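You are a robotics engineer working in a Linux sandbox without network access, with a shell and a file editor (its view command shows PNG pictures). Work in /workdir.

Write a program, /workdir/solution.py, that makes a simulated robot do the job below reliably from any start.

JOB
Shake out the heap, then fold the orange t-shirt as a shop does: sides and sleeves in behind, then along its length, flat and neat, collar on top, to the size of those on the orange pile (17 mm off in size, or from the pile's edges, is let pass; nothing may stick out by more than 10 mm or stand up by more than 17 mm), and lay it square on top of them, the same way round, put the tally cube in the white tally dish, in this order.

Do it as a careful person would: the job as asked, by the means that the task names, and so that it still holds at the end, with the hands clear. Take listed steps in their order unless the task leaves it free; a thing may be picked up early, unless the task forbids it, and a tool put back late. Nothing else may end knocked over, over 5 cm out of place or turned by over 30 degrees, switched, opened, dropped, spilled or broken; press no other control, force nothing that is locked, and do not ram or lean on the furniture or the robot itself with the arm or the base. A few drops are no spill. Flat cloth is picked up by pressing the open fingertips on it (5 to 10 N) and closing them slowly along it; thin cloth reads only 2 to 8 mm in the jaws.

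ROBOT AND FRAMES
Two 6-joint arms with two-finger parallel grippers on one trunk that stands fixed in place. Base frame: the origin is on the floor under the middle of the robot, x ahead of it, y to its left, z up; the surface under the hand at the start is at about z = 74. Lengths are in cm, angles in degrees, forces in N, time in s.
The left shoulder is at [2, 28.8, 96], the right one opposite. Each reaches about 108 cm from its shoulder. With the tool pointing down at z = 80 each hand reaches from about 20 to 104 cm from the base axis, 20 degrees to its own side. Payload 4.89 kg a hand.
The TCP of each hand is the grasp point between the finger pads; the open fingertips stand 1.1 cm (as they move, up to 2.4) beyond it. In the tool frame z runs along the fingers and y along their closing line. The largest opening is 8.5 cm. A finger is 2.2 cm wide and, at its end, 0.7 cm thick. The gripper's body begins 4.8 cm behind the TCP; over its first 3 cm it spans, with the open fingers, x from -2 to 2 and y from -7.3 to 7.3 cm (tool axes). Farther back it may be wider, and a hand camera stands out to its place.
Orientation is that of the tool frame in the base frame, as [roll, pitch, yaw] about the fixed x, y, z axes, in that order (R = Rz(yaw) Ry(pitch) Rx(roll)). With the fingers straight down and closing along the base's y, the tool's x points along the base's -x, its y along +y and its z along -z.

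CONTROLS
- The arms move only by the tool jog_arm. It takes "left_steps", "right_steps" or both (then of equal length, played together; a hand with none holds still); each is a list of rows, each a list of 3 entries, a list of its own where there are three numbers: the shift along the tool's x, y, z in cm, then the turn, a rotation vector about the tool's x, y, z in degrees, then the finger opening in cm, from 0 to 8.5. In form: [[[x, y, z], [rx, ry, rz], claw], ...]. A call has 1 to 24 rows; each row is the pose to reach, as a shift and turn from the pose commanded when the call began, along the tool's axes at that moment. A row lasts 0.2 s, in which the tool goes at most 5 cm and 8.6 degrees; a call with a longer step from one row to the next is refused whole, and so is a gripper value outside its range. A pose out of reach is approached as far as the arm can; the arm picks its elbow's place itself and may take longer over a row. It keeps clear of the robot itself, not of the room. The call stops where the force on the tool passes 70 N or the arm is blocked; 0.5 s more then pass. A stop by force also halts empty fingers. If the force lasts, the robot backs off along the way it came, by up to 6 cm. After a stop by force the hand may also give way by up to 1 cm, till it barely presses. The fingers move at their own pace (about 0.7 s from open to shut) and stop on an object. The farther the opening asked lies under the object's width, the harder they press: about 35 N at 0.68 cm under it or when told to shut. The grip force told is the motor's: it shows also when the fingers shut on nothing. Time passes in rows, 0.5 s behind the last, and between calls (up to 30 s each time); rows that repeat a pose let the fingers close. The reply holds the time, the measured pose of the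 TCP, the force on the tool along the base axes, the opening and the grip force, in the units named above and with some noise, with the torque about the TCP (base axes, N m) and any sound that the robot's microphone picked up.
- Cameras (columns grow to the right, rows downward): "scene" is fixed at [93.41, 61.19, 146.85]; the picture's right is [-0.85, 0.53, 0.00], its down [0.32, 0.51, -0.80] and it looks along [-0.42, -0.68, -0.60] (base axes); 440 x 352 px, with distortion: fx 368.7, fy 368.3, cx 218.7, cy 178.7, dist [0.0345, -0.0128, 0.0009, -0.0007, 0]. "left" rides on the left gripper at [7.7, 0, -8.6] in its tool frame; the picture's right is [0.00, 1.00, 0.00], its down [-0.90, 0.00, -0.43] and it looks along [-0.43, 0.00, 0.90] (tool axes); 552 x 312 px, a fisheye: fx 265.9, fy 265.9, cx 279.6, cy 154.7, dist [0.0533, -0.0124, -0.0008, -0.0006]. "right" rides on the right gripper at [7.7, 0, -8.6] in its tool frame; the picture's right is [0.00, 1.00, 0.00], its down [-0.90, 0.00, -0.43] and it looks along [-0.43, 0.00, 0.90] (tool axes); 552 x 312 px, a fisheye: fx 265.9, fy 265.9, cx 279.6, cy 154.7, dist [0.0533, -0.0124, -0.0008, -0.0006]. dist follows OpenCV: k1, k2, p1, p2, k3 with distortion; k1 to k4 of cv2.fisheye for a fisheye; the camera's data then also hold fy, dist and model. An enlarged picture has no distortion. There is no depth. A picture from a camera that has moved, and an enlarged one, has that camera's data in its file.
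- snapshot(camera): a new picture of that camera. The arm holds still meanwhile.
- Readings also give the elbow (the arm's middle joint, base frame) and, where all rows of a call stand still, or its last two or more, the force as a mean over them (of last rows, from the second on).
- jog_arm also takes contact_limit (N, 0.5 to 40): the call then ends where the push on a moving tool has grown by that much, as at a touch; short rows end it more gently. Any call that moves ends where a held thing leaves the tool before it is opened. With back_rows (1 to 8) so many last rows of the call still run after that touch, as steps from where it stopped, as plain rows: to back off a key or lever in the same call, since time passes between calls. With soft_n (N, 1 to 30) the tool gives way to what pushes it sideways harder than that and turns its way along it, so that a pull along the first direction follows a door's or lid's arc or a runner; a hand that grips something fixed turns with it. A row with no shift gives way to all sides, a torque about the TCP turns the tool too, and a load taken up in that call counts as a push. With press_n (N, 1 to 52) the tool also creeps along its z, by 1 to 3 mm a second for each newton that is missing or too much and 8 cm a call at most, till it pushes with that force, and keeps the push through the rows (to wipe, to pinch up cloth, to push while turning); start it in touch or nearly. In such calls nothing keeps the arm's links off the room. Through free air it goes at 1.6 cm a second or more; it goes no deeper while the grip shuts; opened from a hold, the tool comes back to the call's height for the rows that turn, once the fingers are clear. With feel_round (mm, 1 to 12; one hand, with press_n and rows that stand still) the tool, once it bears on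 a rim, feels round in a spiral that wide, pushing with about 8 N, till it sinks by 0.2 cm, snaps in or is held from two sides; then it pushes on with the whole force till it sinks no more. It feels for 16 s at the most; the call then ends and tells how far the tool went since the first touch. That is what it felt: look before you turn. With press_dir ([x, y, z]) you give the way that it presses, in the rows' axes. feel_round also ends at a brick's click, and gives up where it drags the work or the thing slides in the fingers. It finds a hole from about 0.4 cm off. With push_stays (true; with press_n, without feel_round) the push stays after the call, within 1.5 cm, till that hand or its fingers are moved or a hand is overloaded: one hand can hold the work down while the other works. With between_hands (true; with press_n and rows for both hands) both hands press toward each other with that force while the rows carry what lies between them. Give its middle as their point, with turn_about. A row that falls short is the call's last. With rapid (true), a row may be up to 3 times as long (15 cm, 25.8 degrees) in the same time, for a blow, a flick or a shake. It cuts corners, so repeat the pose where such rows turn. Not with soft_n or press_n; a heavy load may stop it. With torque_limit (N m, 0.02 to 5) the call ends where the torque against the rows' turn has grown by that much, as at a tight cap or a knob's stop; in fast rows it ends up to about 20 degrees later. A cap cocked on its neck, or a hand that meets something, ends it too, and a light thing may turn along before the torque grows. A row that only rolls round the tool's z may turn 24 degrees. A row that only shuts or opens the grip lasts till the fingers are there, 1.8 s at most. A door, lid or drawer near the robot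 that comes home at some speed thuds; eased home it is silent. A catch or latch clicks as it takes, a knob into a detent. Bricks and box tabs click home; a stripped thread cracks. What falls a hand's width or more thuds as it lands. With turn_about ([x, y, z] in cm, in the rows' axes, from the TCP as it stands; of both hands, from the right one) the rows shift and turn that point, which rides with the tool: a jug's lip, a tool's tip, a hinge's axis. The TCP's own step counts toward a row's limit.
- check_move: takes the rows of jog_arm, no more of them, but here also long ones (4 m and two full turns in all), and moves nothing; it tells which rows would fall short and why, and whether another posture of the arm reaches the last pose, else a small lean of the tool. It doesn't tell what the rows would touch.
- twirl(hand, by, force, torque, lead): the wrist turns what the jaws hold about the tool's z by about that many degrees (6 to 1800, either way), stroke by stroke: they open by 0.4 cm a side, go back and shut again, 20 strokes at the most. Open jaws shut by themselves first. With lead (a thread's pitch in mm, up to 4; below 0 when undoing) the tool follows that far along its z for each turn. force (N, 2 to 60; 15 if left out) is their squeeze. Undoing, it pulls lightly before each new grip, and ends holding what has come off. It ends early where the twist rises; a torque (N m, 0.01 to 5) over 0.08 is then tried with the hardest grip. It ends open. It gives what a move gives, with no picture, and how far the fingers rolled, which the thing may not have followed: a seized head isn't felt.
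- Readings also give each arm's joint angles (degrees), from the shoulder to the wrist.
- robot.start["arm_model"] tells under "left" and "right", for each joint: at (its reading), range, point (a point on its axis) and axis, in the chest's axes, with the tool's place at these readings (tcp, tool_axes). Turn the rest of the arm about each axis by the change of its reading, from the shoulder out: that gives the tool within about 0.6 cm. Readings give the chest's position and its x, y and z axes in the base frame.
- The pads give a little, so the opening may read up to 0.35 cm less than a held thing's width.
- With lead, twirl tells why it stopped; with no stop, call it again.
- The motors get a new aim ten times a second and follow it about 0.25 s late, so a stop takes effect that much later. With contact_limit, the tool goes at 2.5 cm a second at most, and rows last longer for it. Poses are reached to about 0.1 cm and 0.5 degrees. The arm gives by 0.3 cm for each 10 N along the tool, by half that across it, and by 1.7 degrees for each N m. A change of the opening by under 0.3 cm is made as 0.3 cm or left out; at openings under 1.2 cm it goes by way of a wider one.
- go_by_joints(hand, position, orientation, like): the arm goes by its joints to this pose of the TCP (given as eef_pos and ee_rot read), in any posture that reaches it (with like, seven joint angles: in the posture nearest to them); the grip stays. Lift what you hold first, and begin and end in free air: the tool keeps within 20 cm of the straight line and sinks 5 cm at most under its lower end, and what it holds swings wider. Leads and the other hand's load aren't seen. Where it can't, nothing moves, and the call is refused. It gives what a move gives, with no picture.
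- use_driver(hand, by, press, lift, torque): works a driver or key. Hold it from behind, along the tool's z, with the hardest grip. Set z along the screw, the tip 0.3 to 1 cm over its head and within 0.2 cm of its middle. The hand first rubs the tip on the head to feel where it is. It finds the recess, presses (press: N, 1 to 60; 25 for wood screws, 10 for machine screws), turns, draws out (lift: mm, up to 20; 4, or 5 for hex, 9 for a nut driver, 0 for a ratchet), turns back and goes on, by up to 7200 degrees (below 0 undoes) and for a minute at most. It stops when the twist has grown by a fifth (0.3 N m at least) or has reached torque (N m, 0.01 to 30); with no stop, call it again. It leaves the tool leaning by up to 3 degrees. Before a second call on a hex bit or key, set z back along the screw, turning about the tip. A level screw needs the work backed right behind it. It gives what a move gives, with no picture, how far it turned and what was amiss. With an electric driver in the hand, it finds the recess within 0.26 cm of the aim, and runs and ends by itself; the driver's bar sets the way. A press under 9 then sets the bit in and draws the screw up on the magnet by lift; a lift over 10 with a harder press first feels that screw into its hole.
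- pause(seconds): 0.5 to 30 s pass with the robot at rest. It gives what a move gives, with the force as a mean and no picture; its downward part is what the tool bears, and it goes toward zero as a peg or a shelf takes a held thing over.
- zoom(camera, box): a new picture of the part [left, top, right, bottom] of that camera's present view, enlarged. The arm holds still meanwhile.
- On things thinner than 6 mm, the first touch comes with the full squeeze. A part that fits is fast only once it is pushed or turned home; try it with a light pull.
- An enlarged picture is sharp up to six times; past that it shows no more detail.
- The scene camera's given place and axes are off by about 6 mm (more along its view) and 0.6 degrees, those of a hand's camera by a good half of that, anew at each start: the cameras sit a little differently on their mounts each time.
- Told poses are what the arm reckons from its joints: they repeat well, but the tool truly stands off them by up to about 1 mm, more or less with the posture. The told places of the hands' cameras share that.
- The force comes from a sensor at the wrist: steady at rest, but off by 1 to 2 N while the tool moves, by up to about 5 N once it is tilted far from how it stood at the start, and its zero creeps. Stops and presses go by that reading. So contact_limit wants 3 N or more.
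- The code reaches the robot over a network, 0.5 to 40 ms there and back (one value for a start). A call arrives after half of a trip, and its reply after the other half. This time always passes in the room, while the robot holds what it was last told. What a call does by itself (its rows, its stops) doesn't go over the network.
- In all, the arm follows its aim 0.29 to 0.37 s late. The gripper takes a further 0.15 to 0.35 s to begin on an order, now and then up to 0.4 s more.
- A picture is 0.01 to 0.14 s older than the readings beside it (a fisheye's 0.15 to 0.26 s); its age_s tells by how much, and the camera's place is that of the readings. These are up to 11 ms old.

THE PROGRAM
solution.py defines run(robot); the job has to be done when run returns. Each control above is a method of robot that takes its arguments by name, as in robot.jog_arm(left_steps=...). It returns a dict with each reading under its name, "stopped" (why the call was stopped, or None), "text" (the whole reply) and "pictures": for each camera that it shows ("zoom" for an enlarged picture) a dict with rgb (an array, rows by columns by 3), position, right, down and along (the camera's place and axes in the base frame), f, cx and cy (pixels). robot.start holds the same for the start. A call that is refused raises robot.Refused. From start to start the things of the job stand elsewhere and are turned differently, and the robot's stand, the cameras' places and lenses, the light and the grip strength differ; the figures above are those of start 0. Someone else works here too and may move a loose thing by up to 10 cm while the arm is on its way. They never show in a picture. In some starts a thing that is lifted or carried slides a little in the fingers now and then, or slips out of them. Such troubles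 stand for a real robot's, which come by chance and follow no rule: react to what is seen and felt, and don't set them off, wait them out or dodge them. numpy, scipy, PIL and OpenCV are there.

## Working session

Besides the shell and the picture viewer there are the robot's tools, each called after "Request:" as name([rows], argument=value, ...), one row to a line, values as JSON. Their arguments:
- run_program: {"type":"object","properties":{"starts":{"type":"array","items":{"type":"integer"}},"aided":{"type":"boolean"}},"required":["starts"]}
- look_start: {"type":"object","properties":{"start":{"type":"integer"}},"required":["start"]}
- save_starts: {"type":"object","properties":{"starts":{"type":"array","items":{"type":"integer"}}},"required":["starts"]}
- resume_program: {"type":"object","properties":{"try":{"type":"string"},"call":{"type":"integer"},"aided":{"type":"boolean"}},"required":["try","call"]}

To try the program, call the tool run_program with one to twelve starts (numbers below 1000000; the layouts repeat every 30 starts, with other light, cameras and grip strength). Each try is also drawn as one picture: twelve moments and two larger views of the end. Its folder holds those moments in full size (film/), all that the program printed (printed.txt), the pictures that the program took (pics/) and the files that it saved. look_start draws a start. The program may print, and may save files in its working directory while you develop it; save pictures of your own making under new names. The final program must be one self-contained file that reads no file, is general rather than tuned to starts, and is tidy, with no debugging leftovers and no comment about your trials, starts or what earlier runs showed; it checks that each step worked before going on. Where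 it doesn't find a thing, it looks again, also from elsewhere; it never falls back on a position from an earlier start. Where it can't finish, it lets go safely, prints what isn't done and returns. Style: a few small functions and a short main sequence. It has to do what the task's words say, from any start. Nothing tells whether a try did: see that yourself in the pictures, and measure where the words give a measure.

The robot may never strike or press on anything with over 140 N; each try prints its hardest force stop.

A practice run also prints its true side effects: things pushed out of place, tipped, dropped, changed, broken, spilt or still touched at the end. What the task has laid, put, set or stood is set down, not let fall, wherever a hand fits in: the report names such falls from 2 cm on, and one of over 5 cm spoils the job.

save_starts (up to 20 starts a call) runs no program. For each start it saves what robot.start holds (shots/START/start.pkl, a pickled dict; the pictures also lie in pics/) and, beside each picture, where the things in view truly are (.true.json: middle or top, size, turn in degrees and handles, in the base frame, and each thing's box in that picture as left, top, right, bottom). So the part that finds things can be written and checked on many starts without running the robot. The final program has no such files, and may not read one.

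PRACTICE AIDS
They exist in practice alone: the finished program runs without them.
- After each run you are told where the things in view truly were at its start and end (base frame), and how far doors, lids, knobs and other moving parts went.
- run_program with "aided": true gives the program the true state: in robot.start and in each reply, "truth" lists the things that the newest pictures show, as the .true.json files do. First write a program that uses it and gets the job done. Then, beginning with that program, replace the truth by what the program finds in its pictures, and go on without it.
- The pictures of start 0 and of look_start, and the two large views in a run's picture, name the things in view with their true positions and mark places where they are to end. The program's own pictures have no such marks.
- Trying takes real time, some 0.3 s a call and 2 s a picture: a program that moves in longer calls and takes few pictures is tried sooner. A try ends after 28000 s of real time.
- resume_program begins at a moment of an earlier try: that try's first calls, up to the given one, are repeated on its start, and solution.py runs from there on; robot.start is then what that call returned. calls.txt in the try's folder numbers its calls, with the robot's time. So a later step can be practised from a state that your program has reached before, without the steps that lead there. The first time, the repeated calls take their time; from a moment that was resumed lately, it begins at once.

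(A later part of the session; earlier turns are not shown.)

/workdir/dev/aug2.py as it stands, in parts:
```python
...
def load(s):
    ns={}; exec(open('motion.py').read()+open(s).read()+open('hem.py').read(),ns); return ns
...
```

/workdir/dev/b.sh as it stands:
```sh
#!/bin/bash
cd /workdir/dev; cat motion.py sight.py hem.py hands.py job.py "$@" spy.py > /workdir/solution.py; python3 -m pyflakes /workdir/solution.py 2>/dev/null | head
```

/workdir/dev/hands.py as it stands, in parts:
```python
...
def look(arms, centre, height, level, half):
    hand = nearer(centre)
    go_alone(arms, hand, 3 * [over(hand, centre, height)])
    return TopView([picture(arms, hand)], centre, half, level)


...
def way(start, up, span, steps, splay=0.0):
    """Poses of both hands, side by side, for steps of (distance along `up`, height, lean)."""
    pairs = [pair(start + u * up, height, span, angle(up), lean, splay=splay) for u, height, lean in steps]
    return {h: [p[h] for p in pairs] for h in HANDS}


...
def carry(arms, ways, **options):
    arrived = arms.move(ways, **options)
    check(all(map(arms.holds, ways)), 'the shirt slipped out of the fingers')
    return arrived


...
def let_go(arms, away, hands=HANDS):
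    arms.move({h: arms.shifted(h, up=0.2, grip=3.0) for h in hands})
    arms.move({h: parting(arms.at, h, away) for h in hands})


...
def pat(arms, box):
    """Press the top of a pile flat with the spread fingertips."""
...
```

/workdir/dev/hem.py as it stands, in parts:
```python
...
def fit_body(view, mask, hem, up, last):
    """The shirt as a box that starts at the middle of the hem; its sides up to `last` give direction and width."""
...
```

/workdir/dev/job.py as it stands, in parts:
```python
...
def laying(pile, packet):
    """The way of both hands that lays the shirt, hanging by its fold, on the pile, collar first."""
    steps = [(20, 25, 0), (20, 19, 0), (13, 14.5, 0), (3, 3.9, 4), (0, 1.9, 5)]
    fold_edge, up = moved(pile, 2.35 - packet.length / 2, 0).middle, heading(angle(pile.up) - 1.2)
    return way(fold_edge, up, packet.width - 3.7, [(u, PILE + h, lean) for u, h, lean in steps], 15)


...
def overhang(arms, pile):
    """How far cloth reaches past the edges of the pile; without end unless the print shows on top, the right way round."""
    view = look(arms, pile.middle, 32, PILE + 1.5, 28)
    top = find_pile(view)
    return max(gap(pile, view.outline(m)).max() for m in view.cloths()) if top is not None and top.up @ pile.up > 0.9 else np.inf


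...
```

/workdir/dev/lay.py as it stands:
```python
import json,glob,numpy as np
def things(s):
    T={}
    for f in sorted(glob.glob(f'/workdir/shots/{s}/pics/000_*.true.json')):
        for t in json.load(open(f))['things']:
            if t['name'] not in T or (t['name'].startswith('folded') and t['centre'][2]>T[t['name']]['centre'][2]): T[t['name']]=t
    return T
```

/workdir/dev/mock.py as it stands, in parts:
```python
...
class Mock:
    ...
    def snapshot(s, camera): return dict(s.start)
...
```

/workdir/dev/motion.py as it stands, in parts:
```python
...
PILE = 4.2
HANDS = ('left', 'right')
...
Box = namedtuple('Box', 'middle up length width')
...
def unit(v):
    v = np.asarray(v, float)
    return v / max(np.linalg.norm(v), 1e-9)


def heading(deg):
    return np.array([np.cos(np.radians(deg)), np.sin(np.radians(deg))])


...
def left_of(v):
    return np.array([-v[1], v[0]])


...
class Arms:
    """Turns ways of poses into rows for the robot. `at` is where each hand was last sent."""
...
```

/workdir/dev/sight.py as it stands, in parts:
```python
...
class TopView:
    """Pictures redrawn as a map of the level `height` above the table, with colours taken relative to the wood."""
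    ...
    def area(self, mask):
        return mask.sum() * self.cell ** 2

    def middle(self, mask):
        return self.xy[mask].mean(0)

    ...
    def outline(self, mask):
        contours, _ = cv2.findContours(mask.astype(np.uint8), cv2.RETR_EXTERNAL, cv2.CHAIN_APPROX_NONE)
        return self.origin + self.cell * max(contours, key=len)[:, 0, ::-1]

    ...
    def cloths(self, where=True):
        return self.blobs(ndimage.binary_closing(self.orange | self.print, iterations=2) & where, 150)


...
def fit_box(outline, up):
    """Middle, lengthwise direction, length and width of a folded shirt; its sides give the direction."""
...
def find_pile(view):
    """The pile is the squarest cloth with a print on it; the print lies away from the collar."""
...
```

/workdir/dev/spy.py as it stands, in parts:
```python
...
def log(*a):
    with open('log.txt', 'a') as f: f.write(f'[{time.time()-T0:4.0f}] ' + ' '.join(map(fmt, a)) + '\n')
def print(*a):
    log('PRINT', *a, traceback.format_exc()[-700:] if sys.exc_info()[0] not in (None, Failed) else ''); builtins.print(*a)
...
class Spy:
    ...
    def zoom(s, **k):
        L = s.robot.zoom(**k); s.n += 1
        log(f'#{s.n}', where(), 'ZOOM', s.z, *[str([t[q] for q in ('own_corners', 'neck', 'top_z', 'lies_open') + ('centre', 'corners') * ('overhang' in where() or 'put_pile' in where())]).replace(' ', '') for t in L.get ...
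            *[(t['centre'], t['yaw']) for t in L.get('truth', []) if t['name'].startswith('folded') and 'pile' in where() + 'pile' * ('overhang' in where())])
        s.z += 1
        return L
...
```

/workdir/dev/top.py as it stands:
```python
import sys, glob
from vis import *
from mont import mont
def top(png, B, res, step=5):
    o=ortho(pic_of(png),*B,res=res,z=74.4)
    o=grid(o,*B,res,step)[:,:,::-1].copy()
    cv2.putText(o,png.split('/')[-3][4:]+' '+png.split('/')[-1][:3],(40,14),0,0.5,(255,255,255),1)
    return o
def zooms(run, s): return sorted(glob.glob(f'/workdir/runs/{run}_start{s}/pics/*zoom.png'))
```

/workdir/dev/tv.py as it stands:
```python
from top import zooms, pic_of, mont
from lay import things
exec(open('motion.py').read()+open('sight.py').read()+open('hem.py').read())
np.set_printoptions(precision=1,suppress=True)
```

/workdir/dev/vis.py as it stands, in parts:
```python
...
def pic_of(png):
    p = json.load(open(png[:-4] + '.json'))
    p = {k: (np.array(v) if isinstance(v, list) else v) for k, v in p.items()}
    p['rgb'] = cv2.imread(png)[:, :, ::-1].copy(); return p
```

View /workdir/m.png

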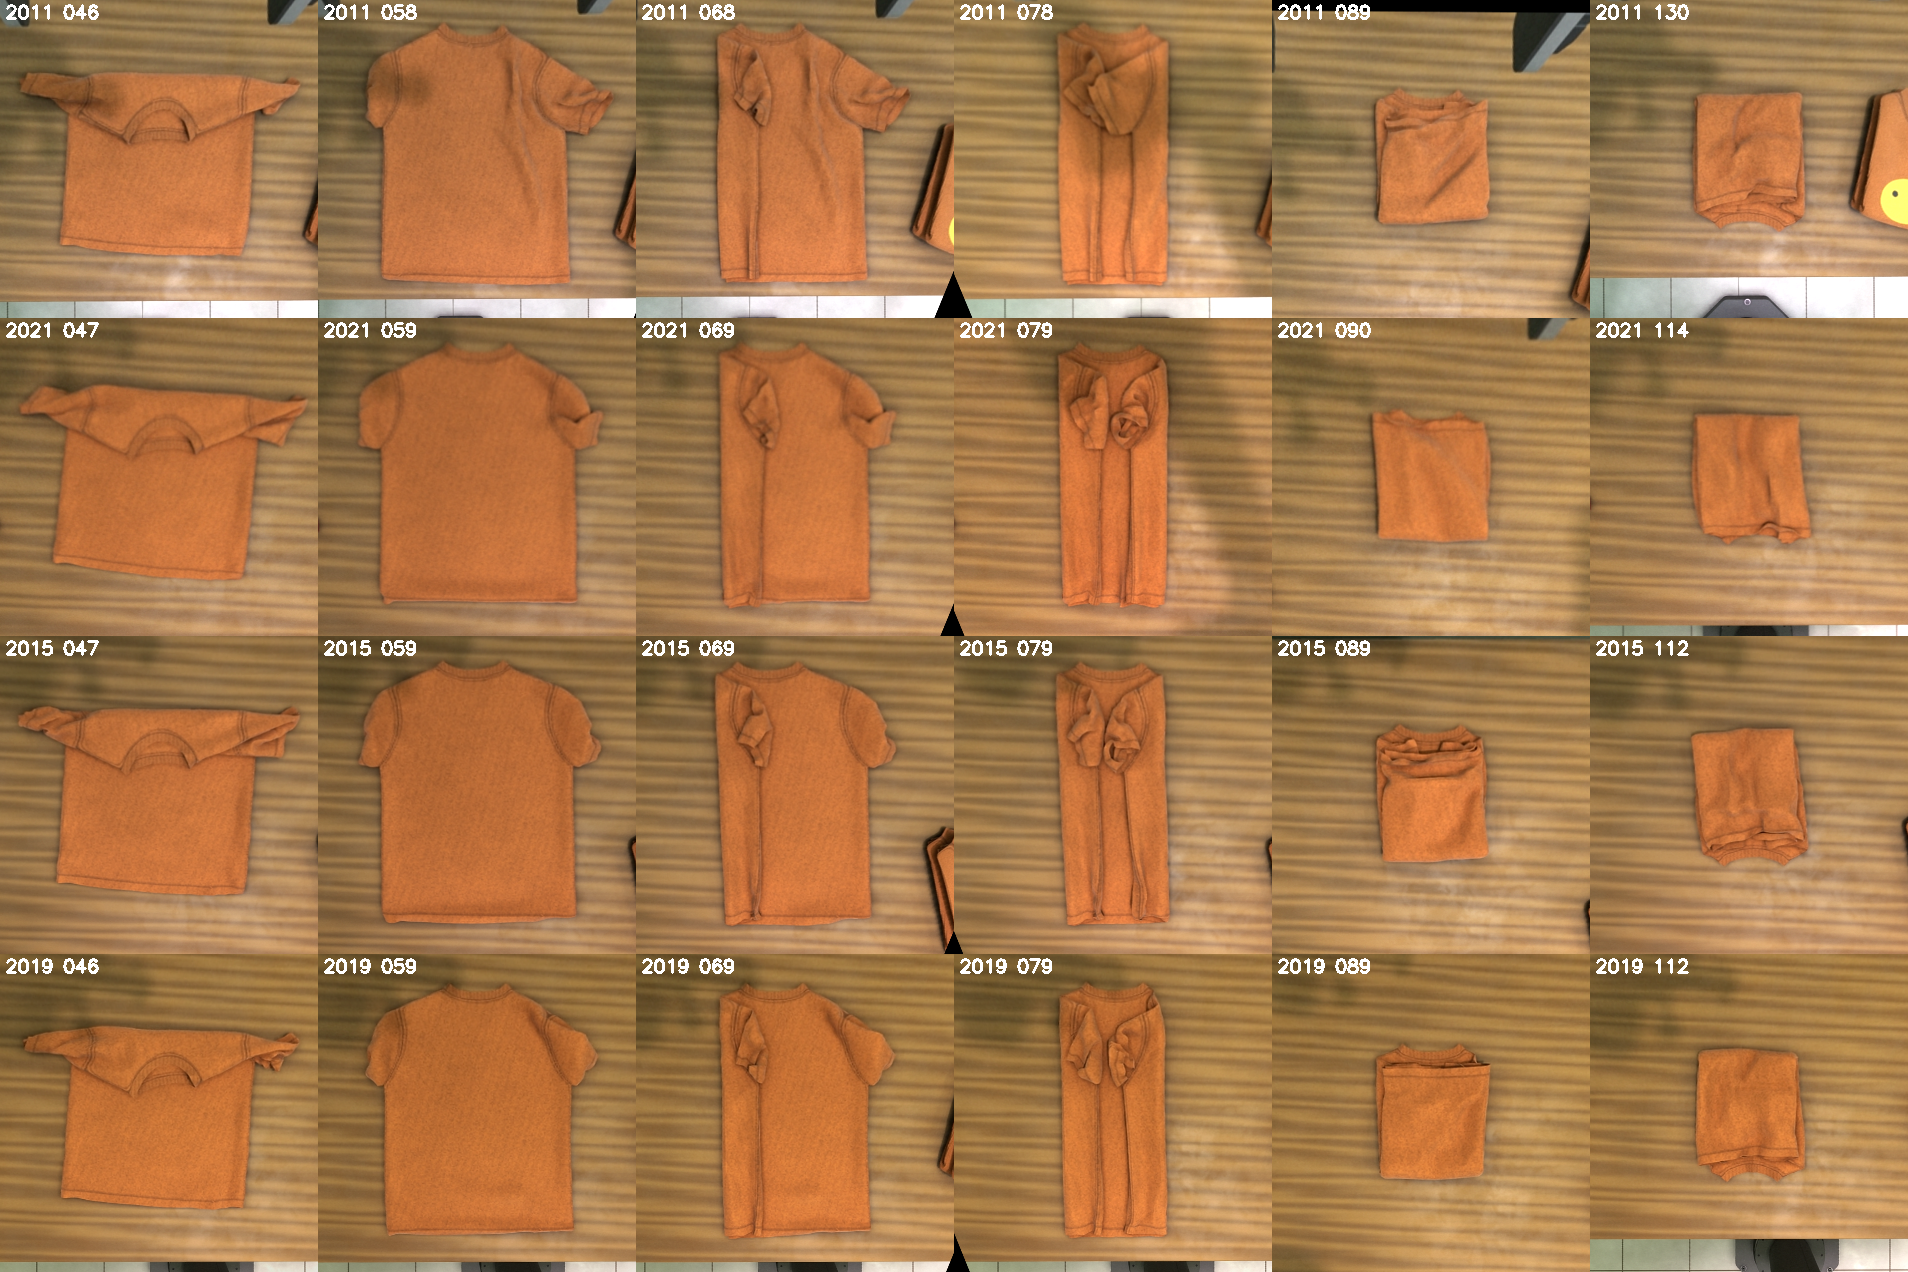

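```bash
cd /workdir/dev; cat > st.py <<'E'
# sizes through the stages, from the pictures
exec(open('tv.py').read())
import glob,sys,re,os,pickle
from multiprocessing import Pool
def ortho2(p,c,up,z,half=15,res=0.11):
    g=np.arange(-half,half,res); U,N=np.meshgrid(-g,-g,indexing='ij'); xy=c+U[...,None]*up+N[...,None]*left_of(up)
    ray=np.dstack([xy,np.full(U.shape,74+z)])-p['position']; s=p['f']/(ray@p['along'])
    im=cv2.remap(p['rgb'],np.float32(ray@p['right']*s+p['cx']),np.float32(ray@p['down']*s+p['cy']),cv2.INTER_LINEAR)[:,:,::-1]
    return np.clip(im*(170/np.median(im[...,2].clip(1))),0,255).astype(np.uint8).copy()
def one(d):
    zs=sorted(glob.glob(d+'/pics/*zoom.png')); P=[pic_of(z) for z in zs]; R={}; piles=[]
    pile0=find_pile(TopView([P[8]],P[8]['position'][:2],28,4.2))
    if pile0 is None: return d,None
    k=pile0.length/21.35  # camera height error of the right hand
    R['pile']=(pile0.length,pile0.width)
    for p in P[9:]:
        c=np.array(p['position'][:2]); h=p['position'][2]-74
        if 45<h<49:
            v=TopView([p],c,32,0.4); m=[x for x in v.cloths() if v.area(x&v.print)<30 and np.linalg.norm(v.middle(x)-c)<14]
            if not m: continue
            m=max(m,key=np.sum); a=v.area(m)
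            if 680<a<900 and 'packet' not in R:
                ol=v.outline(m); w,V=np.linalg.eigh(np.cov(v.xy[m].T)); up=V[:,1]*np.sign(V[0,1]); u=(ol-v.middle(m))@up
                b=fit_body(v,m,v.middle(m)+u.min()*up,up,35)
                if b.width<21: R['strip']=b; R['strip_im']=ortho2(p,b.middle+8*b.up,b.up,0.4)
            elif 300<a<480 and 'strip' in R:
                v=TopView([p],c,32,1.5); m=max([x for x in v.cloths() if v.area(x&v.print)<30 and np.linalg.norm(v.middle(x)-c)<14],key=np.sum)
                first='packet' not in R
                if np.linalg.norm(v.middle(m)-c)>7: continue
                b=fit_box(v.outline(m),R['strip'].up); ol=v.outline(m)-b.middle; n=ol@left_of(b.up)
                key='packet' if first else 'turned'
                R[key]=b; R[key+'_out']=abs(n).max()-b.width/2; R[key+'_im']=ortho2(p,b.middle,b.up*(1 if first else -1),1.5)
        elif 39<h<44.5 and 'packet' in R:
            if 'turned' not in R:
                continue
            if 'top' in R: continue
            v=TopView([p],c,28,5.5); b=find_pile(v)
            if b is not None:
                m=max(v.cloths(),key=lambda m:v.area(m&v.print)); n=(v.outline(m)-b.middle)@left_of(b.up)
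                R['top']=b; R['top_out']=abs(n).max()-b.width/2; R['top_im']=ortho2(p,b.middle,b.up,5.5)
    if os.path.exists(d+'/log.txt'):
        L=[l for l in open(d+'/log.txt') if 'fold_length/pinch' in l]
        if L: R['w']=[float(x) for x in re.findall(r' w([\d.]+)',L[-1])]; R['n']=len(L)
    return d,R
if __name__=='__main__':
    ds=sorted(sum([glob.glob(f'/workdir/runs/{r}_start*') for r in sys.argv[1:]],[]))
    with Pool(2) as Pl: out=Pl.map(one,ds)
    pickle.dump([(d,{k:(tuple(v) if isinstance(v,tuple) else v) for k,v in R.items()}) for d,R in out if R],open('st.pkl','wb'))
    for d,R in out:
        if not R or 'top' not in R: print(d,'-'); continue
        f=lambda k:f"{R[k].length:.1f}x{R[k].width:.1f}"
        print(d[-13:],f"pile {R['pile'][0]:.1f}x{R['pile'][1]:.1f} strip {f('strip')} packet {f('packet')} out {R['packet_out']:.1f} turned {f('turned')} out {R['turned_out']:.1f} top {f('top')} out {R['top_out']:.1f}",R.get('w',''),R.get('n',''))
E
time python3 st.py 035 038 039 042
```

```text
/workdir/runs/035_start1291 -
/workdir/runs/035_start1293 -
035_start1294 pile 21.1x17.2 strip 43.8x18.0 packet 22.3x18.4 out 0.2 turned 21.9x18.3 out 0.2 top 23.5x18.5 out 0.4 [0.43, 0.25] 3
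035_start1295 pile 21.6x17.6 strip 43.8x18.1 packet 22.2x18.4 out 0.4 turned 22.1x17.8 out 0.4 top 24.5x18.1 out 0.7 [0.37, 0.41] 3
/workdir/runs/035_start1298 -
035_start1299 pile 21.2x17.3 strip 44.2x18.2 packet 22.2x18.3 out 0.2 turned 21.6x17.9 out 0.3 top 23.2x18.4 out 0.6 [0.35, 0.35] 3
035_start1303 pile 20.9x17.1 strip 43.8x17.7 packet 21.2x17.8 out 0.8 turned 20.8x17.4 out 0.8 top 23.3x18.9 out 1.2 [0.32, 0.32] 3
/workdir/runs/035_start1305 -
/workdir/runs/035_start1310 -
/workdir/runs/035_start1313 -
/workdir/runs/035_start1317 -
035_start1319 pile 21.3x17.3 strip 44.7x18.5 packet 22.9x18.5 out 0.3 turned 22.6x17.9 out 0.3 top 23.7x18.1 out 0.4 [0.4, 0.36] 3
038_start1298 pile 21.7x17.6 strip 44.9x18.1 packet 22.5x17.8 out 0.3 turned 21.7x17.5 out 0.2 top 23.3x17.7 out 0.5 [0.32, 0.43] 3
038_start1327 pile 21.2x17.2 strip 44.4x18.0 packet 22.4x18.2 out 0.3 turned 21.9x17.8 out 0.3 top 23.3x17.9 out 0.8 [0.32, 0.44] 3
038_start1328 pile 21.2x17.3 strip 44.0x17.9 packet 21.6x17.6 out 0.3 turned 21.0x17.3 out 0.2 top 23.3x17.7 out 0.6 [0.43, 0.43] 3
/workdir/runs/038_start1331 -
/workdir/runs/038_start1332 -
038_start1333 pile 21.3x17.5 strip 44.4x16.9 packet 21.7x16.8 out 0.4 turned 21.3x16.8 out 0.2 top 23.1x18.6 out 0.6 [0.29, 0.33] 3
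/workdir/runs/038_start1334 -
/workdir/runs/038_start1336 -
/workdir/runs/038_start1337 -
/workdir/runs/038_start1341 -
038_start1358 pile 21.3x17.4 strip 44.2x17.6 packet 21.6x17.6 out 0.5 turned 21.2x17.5 out 0.2 top 23.1x17.8 out 0.6 [0.4, 0.43] 3
038_start1388 pile 21.0x17.1 strip 43.7x18.3 packet 21.5x18.3 out 0.3 turned 20.9x18.1 out 0.3 top 23.9x18.8 out 0.4 [0.48, 0.44] 3
039_start1337 pile 21.5x17.3 strip 44.3x18.0 packet 22.4x17.7 out 0.2 turned 22.1x17.6 out 0.2 top 23.9x18.4 out 1.0  
/workdir/runs/039_start2000 -
/workdir/runs/039_start2001 -
/workdir/runs/039_start2002 -
/workdir/runs/039_start2003 -
/workdir/runs/039_start2004 -
039_start2005 pile 21.0x17.0 strip 44.1x18.0 packet 21.9x17.8 out 0.3 turned 21.6x17.7 out 0.3 top 23.0x17.8 out 0.4  
039_start2006 pile 21.6x17.6 strip 44.6x18.8 packet 22.4x18.8 out 0.2 turned 22.0x18.3 out 0.4 top 24.1x18.7 out 0.4  
/workdir/runs/039_start2007 -
039_start2008 pile 21.6x17.5 strip 44.1x18.6 packet 22.5x18.7 out 0.2 turned 22.2x18.1 out 0.4 top 24.1x18.8 out 0.5  
039_start2009 pile 21.3x17.3 strip 44.3x18.2 packet 22.4x18.4 out 0.5 turned 22.1x18.1 out 0.4 top 23.4x18.5 out 0.6  
/workdir/runs/039_start2010 -
/workdir/runs/042_start2002 -
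/workdir/runs/042_start2011 -
/workdir/runs/042_start2012 -
/workdir/runs/042_start2013 -
042_start2014 pile 21.2x17.3 strip 44.1x18.3 packet 21.8x18.3 out 0.3 turned 21.5x18.0 out 0.6 top 23.1x17.8 out 0.6  
042_start2015 pile 21.6x17.6 strip 44.7x18.0 packet 22.7x17.9 out 0.5 turned 22.5x17.7 out 0.4 top 24.4x18.3 out 0.4  
042_start2016 pile 21.4x17.5 strip 44.0x17.9 packet 21.9x18.2 out 0.2 turned 21.5x17.8 out 0.3 top 23.3x18.7 out 0.5  
042_start2017 pile 21.2x17.3 strip 44.7x17.9 packet 22.2x18.1 out 0.2 turned 21.8x17.7 out 0.3 top 22.8x18.1 out 0.4  
042_start2018 pile 21.4x17.4 strip 44.3x18.3 packet 21.8x18.0 out 0.3 turned 21.5x17.9 out 0.3 top 22.6x18.1 out 0.6  
042_start2019 pile 21.4x17.5 strip 43.3x17.6 packet 22.4x18.1 out 0.5 turned 21.7x17.5 out 0.3 top 24.4x18.2 out 0.7  
/workdir/runs/042_start2020 -
/workdir/runs/042_start2021 -
real	0m25.539s
user	0m43.731s
sys	0m4.562s
```

```bash
cd /workdir/dev; python3 - <<'E'
import pickle,numpy as np
exec(open('tv.py').read())
for d,R in pickle.load(open('st.pkl','rb')):
    if 'top' not in R: print(d[-13:],[k for k in R if '_' not in k])
E
```

```text
035_start1291 ['pile', 'strip', 'packet', 'w', 'n']
035_start1293 ['pile', 'strip', 'packet', 'w', 'n']
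035_start1298 ['pile', 'strip', 'packet', 'turned', 'w', 'n']
035_start1305 ['pile', 'strip', 'packet', 'w', 'n']
035_start1310 ['pile', 'strip', 'packet', 'w', 'n']
035_start1313 ['pile', 'strip', 'packet', 'w', 'n']
035_start1317 ['pile', 'strip', 'packet', 'w', 'n']
038_start1331 ['pile', 'strip', 'packet', 'w', 'n']
038_start1332 ['pile', 'strip', 'packet', 'w', 'n']
038_start1334 ['pile', 'strip', 'packet', 'w', 'n']
038_start1336 ['pile', 'strip', 'packet', 'w', 'n']
038_start1337 ['pile']
038_start1341 ['pile', 'strip', 'packet', 'w', 'n']
039_start2000 ['pile', 'strip', 'packet']
039_start2001 ['pile', 'strip', 'packet']
039_start2002 ['pile', 'strip', 'packet']
039_start2003 ['pile', 'strip', 'packet']
039_start2004 ['pile', 'strip', 'packet']
039_start2007 ['pile', 'strip', 'packet']
039_start2010 ['pile', 'strip', 'packet']
042_start2002 ['pile', 'strip', 'packet']
042_start2011 ['pile', 'strip', 'packet']
042_start2012 ['pile', 'strip', 'packet']
042_start2013 ['pile', 'strip', 'packet']
042_start2020 ['pile', 'strip', 'packet']
042_start2021 ['pile', 'strip', 'packet']
```

```bash
cd /workdir/dev; sed -i -e 's/-c)<14/-c)<22/g' -e '/if np.linalg.norm(v.middle(m)-c)>7: continue/d' st.py; python3 st.py 035 038 039 042
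```

```text
035_start1291 pile 21.6x17.6 strip 43.9x18.2 packet 21.5x18.0 out 0.4 turned 21.1x17.2 out 0.2 top 23.1x18.1 out 0.7 [0.4, 0.48] 3
035_start1293 pile 21.3x17.4 strip 44.2x18.2 packet 21.8x18.6 out 0.2 turned 21.6x17.6 out 0.5 top 23.2x18.3 out 0.3 [0.29, 0.31] 3
035_start1294 pile 21.1x17.2 strip 43.8x18.0 packet 22.3x18.4 out 0.2 turned 21.9x18.3 out 0.2 top 23.5x18.5 out 0.4 [0.43, 0.25] 3
035_start1295 pile 21.6x17.6 strip 43.8x18.1 packet 22.2x18.4 out 0.4 turned 22.1x17.8 out 0.4 top 24.5x18.1 out 0.7 [0.37, 0.41] 3
/workdir/runs/035_start1298 -
035_start1299 pile 21.2x17.3 strip 44.2x18.2 packet 22.2x18.3 out 0.2 turned 21.6x17.9 out 0.3 top 23.2x18.4 out 0.6 [0.35, 0.35] 3
035_start1303 pile 20.9x17.1 strip 43.8x17.7 packet 21.2x17.8 out 0.8 turned 20.8x17.4 out 0.8 top 23.3x18.9 out 1.2 [0.32, 0.32] 3
035_start1305 pile 21.3x17.3 strip 44.3x17.9 packet 21.5x17.7 out 0.2 turned 21.7x17.5 out 0.3 top 23.0x18.0 out 0.5 [0.29, 0.4] 3
035_start1310 pile 21.7x17.8 strip 44.6x18.8 packet 21.3x18.3 out 0.3 turned 21.6x17.9 out 0.2 top 23.6x18.6 out 0.6 [0.36, 0.4] 3
035_start1313 pile 21.6x17.6 strip 44.8x18.5 packet 21.6x18.3 out 0.5 turned 21.2x17.8 out 0.6 top 23.7x18.9 out 0.3 [0.22, 0.41] 3
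035_start1317 pile 21.1x17.2 strip 43.7x18.2 packet 21.6x18.3 out 0.2 turned 21.7x17.8 out 0.1 top 22.8x18.0 out 0.5 [0.24, 0.4] 3
035_start1319 pile 21.3x17.3 strip 44.7x18.5 packet 22.9x18.5 out 0.3 turned 22.6x17.9 out 0.3 top 23.7x18.1 out 0.4 [0.4, 0.36] 3
038_start1298 pile 21.7x17.6 strip 44.9x18.1 packet 22.5x17.8 out 0.3 turned 21.7x17.5 out 0.2 top 23.3x17.7 out 0.5 [0.32, 0.43] 3
038_start1327 pile 21.2x17.2 strip 44.4x18.0 packet 22.4x18.2 out 0.3 turned 21.9x17.8 out 0.3 top 23.3x17.9 out 0.8 [0.32, 0.44] 3
038_start1328 pile 21.2x17.3 strip 44.0x17.9 packet 21.6x17.6 out 0.3 turned 21.0x17.3 out 0.2 top 23.3x17.7 out 0.6 [0.43, 0.43] 3
038_start1331 pile 21.9x17.9 strip 45.2x18.2 packet 22.1x18.4 out 0.4 turned 22.2x18.4 out 0.3 top 23.8x18.5 out 0.6 [0.27, 0.36] 3
038_start1332 pile 20.9x17.0 strip 43.0x18.1 packet 21.8x18.4 out 0.3 turned 21.2x18.1 out 0.6 top 23.1x18.1 out 0.5 [0.29, 0.4] 3
038_start1333 pile 21.3x17.5 strip 44.4x16.9 packet 21.7x16.8 out 0.4 turned 21.3x16.8 out 0.2 top 23.1x18.6 out 0.6 [0.29, 0.33] 3
038_start1334 pile 21.1x17.1 strip 43.8x18.0 packet 22.0x18.4 out 0.2 turned 21.9x18.0 out 0.3 top 22.9x18.0 out 0.4 [0.32, 0.36] 3
038_start1336 pile 21.2x17.2 strip 44.8x18.1 packet 21.7x17.9 out 0.5 turned 21.2x17.9 out 0.2 top 23.0x17.7 out 0.4 [0.36, 0.48] 3
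/workdir/runs/038_start1337 -
038_start1341 pile 21.1x17.2 strip 43.8x17.8 packet 21.8x18.4 out 0.3 turned 22.0x18.0 out 0.4 top 23.5x17.8 out 0.3 [0.4, 0.4] 3
038_start1358 pile 21.3x17.4 strip 44.2x17.6 packet 21.6x17.6 out 0.5 turned 21.2x17.5 out 0.2 top 23.1x17.8 out 0.6 [0.4, 0.43] 3
038_start1388 pile 21.0x17.1 strip 43.7x18.3 packet 21.5x18.3 out 0.3 turned 20.9x18.1 out 0.3 top 23.9x18.8 out 0.4 [0.48, 0.44] 3
039_start1337 pile 21.5x17.3 strip 44.3x18.0 packet 22.4x17.7 out 0.2 turned 22.1x17.6 out 0.2 top 23.9x18.4 out 1.0  
039_start2000 pile 21.3x17.4 strip 43.9x18.5 packet 21.2x18.3 out 0.4 turned 21.5x18.4 out 0.2 top 23.0x18.1 out 0.4  
039_start2001 pile 21.3x17.4 strip 44.2x18.6 packet 21.8x18.9 out 1.5 turned 22.0x18.6 out 1.6 top 23.4x19.2 out 0.3  
/workdir/runs/039_start2002 -
039_start2003 pile 21.4x17.4 strip 44.2x17.7 packet 22.0x18.5 out 0.5 turned 21.6x18.2 out 0.3 top 23.4x18.3 out 0.5  
039_start2004 pile 21.0x17.0 strip 43.4x17.8 packet 22.1x17.7 out 0.2 turned 22.1x17.7 out 0.2 top 23.0x17.6 out 0.3  
039_start2005 pile 21.0x17.0 strip 44.1x18.0 packet 21.9x17.8 out 0.3 turned 21.6x17.7 out 0.3 top 23.0x17.8 out 0.4  
039_start2006 pile 21.6x17.6 strip 44.6x18.8 packet 22.4x18.8 out 0.2 turned 22.0x18.3 out 0.4 top 24.1x18.7 out 0.4  
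039_start2007 pile 21.3x17.4 strip 44.0x17.7 packet 21.7x18.0 out 0.3 turned 21.3x17.7 out 0.3 top 23.4x18.1 out 0.7  
039_start2008 pile 21.6x17.5 strip 44.1x18.6 packet 22.5x18.7 out 0.2 turned 22.2x18.1 out 0.4 top 24.1x18.8 out 0.5  
039_start2009 pile 21.3x17.3 strip 44.3x18.2 packet 22.4x18.4 out 0.5 turned 22.1x18.1 out 0.4 top 23.4x18.5 out 0.6  
039_start2010 pile 21.3x17.3 strip 44.3x18.0 packet 21.9x17.9 out 0.3 turned 22.4x18.0 out 0.2 top 23.2x18.0 out 0.3  
042_start2002 pile 21.4x17.4 strip 44.3x18.0 packet 22.2x18.0 out 0.4 turned 21.8x17.7 out 0.3 top 23.5x18.6 out 0.4  
042_start2011 pile 21.6x17.6 strip 44.4x18.5 packet 22.3x18.5 out 0.2 turned 22.3x18.3 out 0.2 top 24.6x20.1 out 0.8  
042_start2012 pile 21.4x17.4 strip 44.0x18.5 packet 20.7x18.1 out 0.4 turned 21.2x18.2 out 0.3 top 23.3x18.8 out 0.6  
042_start2013 pile 21.7x17.7 strip 45.1x18.8 packet 21.6x18.3 out 0.3 turned 21.3x17.8 out 0.5 top 23.8x18.8 out 0.3  
042_start2014 pile 21.2x17.3 strip 44.1x18.3 packet 21.8x18.3 out 0.3 turned 21.5x18.0 out 0.6 top 23.1x17.8 out 0.6  
042_start2015 pile 21.6x17.6 strip 44.7x18.0 packet 22.7x17.9 out 0.5 turned 22.5x17.7 out 0.4 top 24.4x18.3 out 0.4  
042_start2016 pile 21.4x17.5 strip 44.0x17.9 packet 21.9x18.2 out 0.2 turned 21.5x17.8 out 0.3 top 23.3x18.7 out 0.5  
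042_start2017 pile 21.2x17.3 strip 44.7x17.9 packet 22.2x18.1 out 0.2 turned 21.8x17.7 out 0.3 top 22.8x18.1 out 0.4  
042_start2018 pile 21.4x17.4 strip 44.3x18.3 packet 21.8x18.0 out 0.3 turned 21.5x17.9 out 0.3 top 22.6x18.1 out 0.6  
042_start2019 pile 21.4x17.5 strip 43.3x17.6 packet 22.4x18.1 out 0.5 turned 21.7x17.5 out 0.3 top 24.4x18.2 out 0.7  
042_start2020 pile 21.1x17.2 strip 43.8x17.6 packet 21.5x18.3 out 0.2 turned 21.2x17.7 out 0.3 top 23.1x18.1 out 0.3  
042_start2021 pile 21.5x17.5 strip 44.4x18.2 packet 22.1x18.8 out 0.5 turned 22.2x18.2 out 0.5 top 23.8x19.3 out 1.2  
```

```bash
cd /workdir/runs; sed -n 100,135p 042_start2011/calls.txt | tr '\n' ';'; echo; ls 042_start2011/film; grep -n "stack" 035_start1291/log.txt | tail -32 | cut -c1-250
```

```text
100 214.2 s jog_arm;101 218.2 s jog_arm;102 218.2 s zoom;103 222.0 s jog_arm;104 222.0 s check_move;105 226.9 s jog_arm;106 226.9 s zoom;107 230.5 s jog_arm;108 231.5 s jog_arm;109 234.0 s jog_arm;110 236.5 s jog_arm;111 239.5 s jog_arm;112 242.8 s jog_arm;113 244.3 s jog_arm;114 245.5 s jog_arm;115 250.6 s jog_arm;116 252.4 s jog_arm;117 254.7 s jog_arm;118 257.1 s jog_arm;119 259.4 s jog_arm;120 261.9 s jog_arm;121 264.1 s jog_arm;122 266.4 s jog_arm;123 268.6 s jog_arm;124 269.7 s jog_arm;125 272.5 s jog_arm;126 272.6 s zoom;127 277.7 s jog_arm;128 281.0 s jog_arm;129 282.4 s jog_arm;130 287.1 s jog_arm;131 287.1 s zoom;132 289.9 s jog_arm;133 289.9 s zoom;134 295.4 s jog_arm;135 295.5 s zoom;
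00_0s.png
01_23s.png
02_49s.png
03_74s.png
04_97s.png
05_123s.png
06_150s.png
07_181s.png
08_218s.png
09_257s.png
10_306s.png
11_350s.png
106:[2397] #89 stack/turn_round/slide t 190.6 l [74.5, 2.9, -0.7, 101.0, 0.3, -0.1] F[-0.2, -0.7, 8.9] w8.68 
107:[2422] #90 stack/turn_round/slide t 191.6 l [74.4, 2.9, 6.7, 101.3, 0.2, -0.1] F[0.3, 0.1, -1.1] w8.53 STOP stopped in row 2 (left hand): the held thing left the tool; the commanded pose is now the measured one
108:[2430] #91 stack/bring_pile_into_reach/see_pile t 197.2 l [55.0, 10.0, 25.0, -44.9, -0.1, -0.1] F[-0.1, 0.2, -1.8] w4.0 r [70.7, -34.2, 29.7, 15.0, -0.0, 0.1] F[-0.2, 0.0, -0.9] w8.53 
109:[2432] #92 stack/bring_pile_into_reach/see_pile t 198.7 l [55.0, 10.0, 25.0, -44.9, 0.2, 0.2] F[-0.1, 0.1, -1.2] w4.0 r [79.0, -33.7, 32.0, 0.1, 0.1, 0.0] F[-0.2, 0.2, -0.4] w8.53 
110:[2434] #93 stack/bring_pile_into_reach/see_pile ZOOM 17 [[[63.6,6.6,74.6],[65.3,-2.6,74.6],[73.8,-3.4,74.9],[76.1,5.2,75.2]],[64.3,2.2,74.2],78.5,0.25] ([71.3, -33.9, 77.1] -107.0) ([72.3, -33.8, 75.0] -109.0)
112:[2440] #94 stack/bring_pile_into_reach/shift_into_reach t 202.5 l [66.5, 13.4, 28.9, -90.2, 0.0, -14.9] F[-0.9, -1.1, -1.2] w4.48 r [66.4, -10.5, 29.1, 90.0, -0.2, 15.2] F[0.7, -0.2, -0.3] w4.52 
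114:[2449] #95 stack/bring_pile_into_reach/move_pile/push_pile/push t 207.1 l [46.3, 27.5, 25.0, -45.3, -0.2, -0.2] F[0.3, -0.6, -0.8] w4.0 r [67.5, -46.2, 4.1, 72.8, 5.4, 17.1] F[0.6, 0.0, 0.2] w8.53 
115:[2453] #96 stack/bring_pile_into_reach/move_pile/push_pile/push t 209.0 r [72.1, -31.2, -0.5, 72.8, 5.3, 17.0] F[0.7, -0.3, -0.2] w8.53 
116:[2456] #97 stack/bring_pile_into_reach/move_pile/push_pile/push t 210.5 r [70.6, -35.9, 14.1, 72.7, 5.4, 17.1] F[0.5, 0.3, -0.3] w8.53 
117:[2463] #98 stack/bring_pile_into_reach/move_pile/push_pile/see_pile t 214.6 l [55.1, 15.8, 25.1, -44.8, 0.3, 0.1] F[0.2, -0.2, -1.0] w4.0 r [82.5, -22.3, 32.0, -0.3, -0.0, -0.2] F[0.1, 0.0, -0.4] w8.53 
118:[2466] #99 stack/bring_pile_into_reach/move_pile/push_pile/see_pile ZOOM 18 [[[63.6,6.6,74.6],[65.3,-2.6,74.6],[73.8,-3.4,74.9],[76.1,5.2,75.2]],[64.3,2.2,74.2],78.5,0.25] ([74.7, -21.9, 77.1] -105.0) ([75.5, -22.3, 75.0] -106.0)
120:[2473] #100 stack/bring_pile_into_reach/shift_into_reach t 218.4 l [66.4, 13.6, 28.9, -89.9, 0.0, -15.1] F[-0.5, -0.3, -0.1] w4.48 r [66.4, -10.6, 29.0, 90.1, 0.2, 14.9] F[1.1, -0.3, -0.2] w4.52 
122:[2482] #101 stack/see_packet/see_shirt t 223.4 l [76.8, 5.6, 36.0, 0.0, -0.4, -0.1] F[-0.6, 0.2, -0.8] w8.48 r [55.0, -32.3, 25.0, 45.1, -0.4, 0.1] F[0.4, 0.1, 0.0] w4.04 
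123:[2483] #102 stack/see_packet/see_shirt ZOOM 19 [[[63.6,6.6,74.6],[65.3,-2.6,74.6],[73.8,-3.4,74.9],[76.1,5.2,75.2]],[64.3,2.2,74.2],78.5,0.25]
125:[2497] #103 stack/pinch t 226.8 l [82.8, 11.0, 3.0, -84.4, -4.5, -15.3] F[0.3, -0.7, -0.4] w4.48 r [84.1, -2.3, 3.1, 95.3, -7.1, 14.3] F[1.1, -0.5, 0.1] w4.52 
126:[2530] #104 stack/pinch t 228.1 l [82.8, 11.0, 0.6, -84.4, -4.5, -15.3] F[-0.3, -0.2, 2.4] w4.52 r [84.1, -2.4, 0.7, 95.3, -7.0, 14.3] F[0.5, -0.1, 2.0] w4.52 
127:[2614] #105 stack/pinch t 230.0 l [81.0, 10.9, 1.0, -84.3, -4.2, -15.5] F[3.1, 0.2, 9.1] w0.68 r [82.1, -2.6, 0.9, 95.4, -7.0, 14.4] F[-0.2, -1.2, 7.4] w0.6 
128:[2699] #106 stack/carry t 232.5 l [65.8, 9.5, 27.9, -84.6, 1.5, -15.0] F[-0.4, -0.9, -1.3] w0.6 r [67.1, -4.1, 28.0, 95.4, -1.4, 15.1] F[0.7, 0.5, -0.5] w0.56 
129:[2781] #107 stack/carry t 235.6 l [87.6, -18.4, 29.1, -105.3, 21.7, -33.5] F[-1.0, 0.3, -1.6] w0.6 r [84.1, -31.6, 29.3, 74.8, 4.1, 14.4] F[0.3, 1.2, -0.4] w0.56 
130:[2879] #108 stack/carry t 238.9 l [68.5, -13.4, 6.2, -105.1, 1.3, -15.8] F[1.6, -0.3, 1.5] w0.6 r [64.8, -26.4, 6.2, 75.1, 8.8, 13.2] F[1.2, 0.3, 0.7] w0.56 
131:[2924] #109 stack/let_go t 240.4 l [68.5, -13.4, 6.3, -105.1, 1.3, -15.8] F[0.5, -0.6, -0.7] w3.0 r [64.8, -26.4, 6.2, 75.1, 8.8, 13.2] F[0.6, 0.1, -0.1] w2.96 
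132:[2949] #110 stack/let_go t 241.9 l [65.5, -9.0, 13.3, -105.1, 1.4, -15.8] F[0.7, -0.7, -0.7] w3.0 r [60.0, -28.9, 13.3, 75.1, 8.8, 13.2] F[0.6, 0.8, -0.2] w2.96 
133:[2956] #111 stack/pat t 247.0 l [55.0, 13.4, 24.9, -45.1, 0.1, -0.1] F[-0.2, -0.8, -1.3] w4.0 r [76.0, -24.5, 8.2, -13.9, -0.1, 0.1] F[0.1, 0.1, 0.8] w8.53 
134:[2974] #112 stack/pat t 248.9 r [76.0, -24.5, 8.2, -13.9, 0.0, 0.2] F[0.3, 0.4, -0.8] w8.53 
135:[2989] #113 stack/pat t 251.2 r [77.1, -20.0, 8.2, -13.9, 0.1, 0.2] F[0.5, -0.2, -0.5] w8.53 
136:[3002] #114 stack/pat t 253.7 r [72.1, -23.6, 8.2, -13.9, 0.1, 0.2] F[0.4, 0.0, -0.3] w8.53 
137:[3017] #115 stack/pat t 256.0 r [73.2, -19.1, 8.3, -13.9, 0.1, 0.2] F[0.3, 0.0, -0.5] w8.53 
138:[3034] #116 stack/pat t 258.5 r [68.2, -22.6, 8.2, -13.9, 0.1, 0.2] F[0.3, -0.1, -0.6] w8.53 
139:[3047] #117 stack/pat t 260.8 r [69.3, -18.1, 8.3, -13.9, 0.1, 0.2] F[0.3, 0.2, -0.5] w8.53 
140:[3063] #118 stack/pat t 263.1 r [65.0, -21.9, 8.2, -13.9, 0.1, 0.2] F[0.5, 0.1, -0.4] w8.53 
141:[3076] #119 stack/pat t 265.4 r [66.1, -17.3, 8.2, -13.9, 0.1, 0.2] F[0.4, 0.0, -0.5] w8.53 
142:[3078] #120 stack/pat t 266.4 r [66.1, -17.4, 16.3, -13.9, 0.1, 0.2] F[0.6, 0.1, -0.9] w8.53 
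```

View /workdir/runs/042_start2011/film.png

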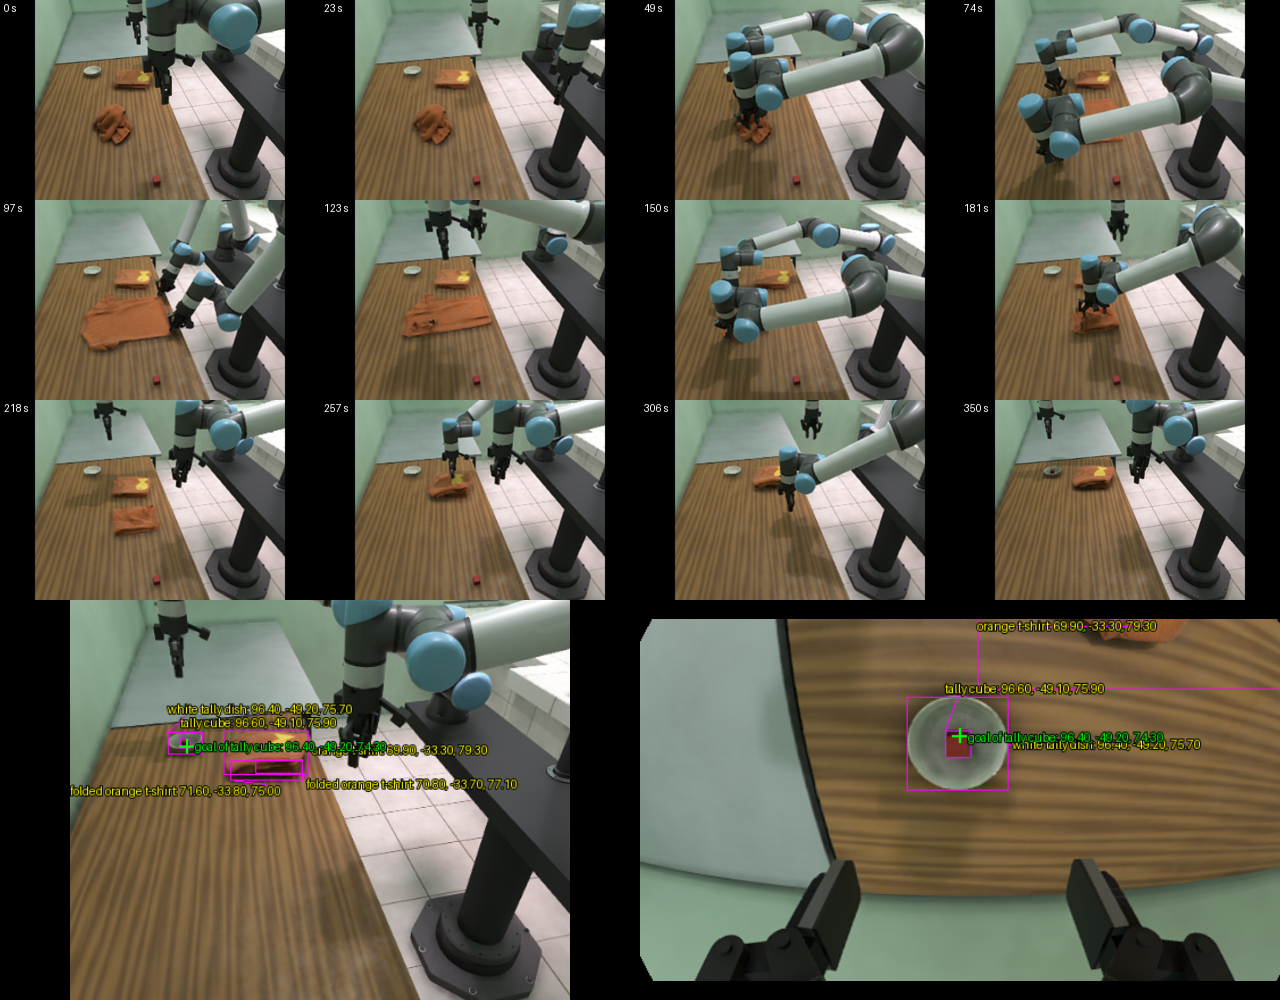

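```bash
cd /workdir/dev; cat > e10.py <<'E'

def shots(arms):
    r = arms.robot.zoom(camera='scene', box=[100, 40, 300, 200])
    log([(t['own_corners'], t['neck']) for t in r.get('truth', []) if t['name'] == 'orange t-shirt'])
def run(robot):
    log(robot.start['text'])
    arms = Arms(robot)
    for h in HANDS: arms.at[h][6] = 0
    T = [t for t in robot.snapshot(camera='scene')['truth'] if t['name'].startswith('folded')]
    t = max(T, key=lambda t: t['centre'][2]); log(t)
    pile = Box(np.array(t['centre'][:2]), heading(t['yaw'] + 90), 21.6, 17.6)
    up = -left_of(unit(arms.at['left'][:2] - arms.at['right'][:2]))
    edge = (arms.at['left'][:2] + arms.at['right'][:2]) / 2 + 2 * up
    packet = Box(0, up, 22.3, 18.3)
    ways = laying(pile, packet)
    shots(arms)
    carry(arms, way(edge, packet.up, packet.width - 3.7, [(-5, 7, 0), (-15, 19, 0), (-17, 28, 0)], 15), speed=4); shots(arms)
    robot.snapshot(camera='left'); robot.snapshot(camera='right')
    carry(arms, {h: 3 * poses[:1] for h, poses in ways.items()}, speed=4); shots(arms)
    carry(arms, ways, speed=3); shots(arms)
    let_go(arms, -pile.up); shots(arms)
    look(arms, pile.middle, 32, PILE + 1.5, 28)
    pat(arms, pile)
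    log(overhang(arms, pile))
E
./b.sh e10.py
```

```text
(no output)
```

Request:
resume_program(try="042_start2011", call=109, aided=true)

```text
start 2011: the program ran to its end; ended at 275 s after 27 calls; force stops 0; side effects: child tee pile was pushed out of place; picture: runs/043_start2011/film.png
truly, at the start (base frame, cm): orange t-shirt middle [85.4, 5.0, 77.2], its own corners (two of the hem, then the upper outer ends) [[93.1, 3.0, 74.1], [86.0, 4.5, 74.1], [83.8, 16.0, 74.1], [88.3, -4.0, 74.1]], the middle of its top edge [78.2, 9.7, 74.5], 21% lying open; tally cube middle [70.9, 38.3, 75.2], turned 91.0 degrees; white tally dish top [96.4, -49.2, 74.3], turned 29.0 degrees; folded orange t-shirt middle [71.3, -33.9, 77.1], turned -107.0 degrees; folded orange t-shirt middle [72.3, -33.7, 75.0], turned -109.0 degrees; white tally dish middle [96.4, -49.2, 75.7], turned 29.0 degrees
truly, at the end (base frame, cm): orange t-shirt middle [72.7, -24.7, 79.3], its own corners (two of the hem, then the upper outer ends) [[82.6, -15.0, 76.5], [75.7, -30.5, 78.8], [75.6, -31.9, 79.0], [80.2, -27.6, 78.7]], the middle of its top edge [84.6, -30.0, 77.6], 33% lying open; tally cube middle [70.9, 38.3, 75.2], turned 91.0 degrees; white tally dish top [96.4, -49.2, 74.3], turned 29.0 degrees; folded orange t-shirt middle [73.6, -24.7, 77.1], turned -103.0 degrees; folded orange t-shirt middle [74.5, -25.1, 75.0], turned -105.0 degrees; white tally dish middle [96.4, -49.2, 75.7], turned 29.0 degrees
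```

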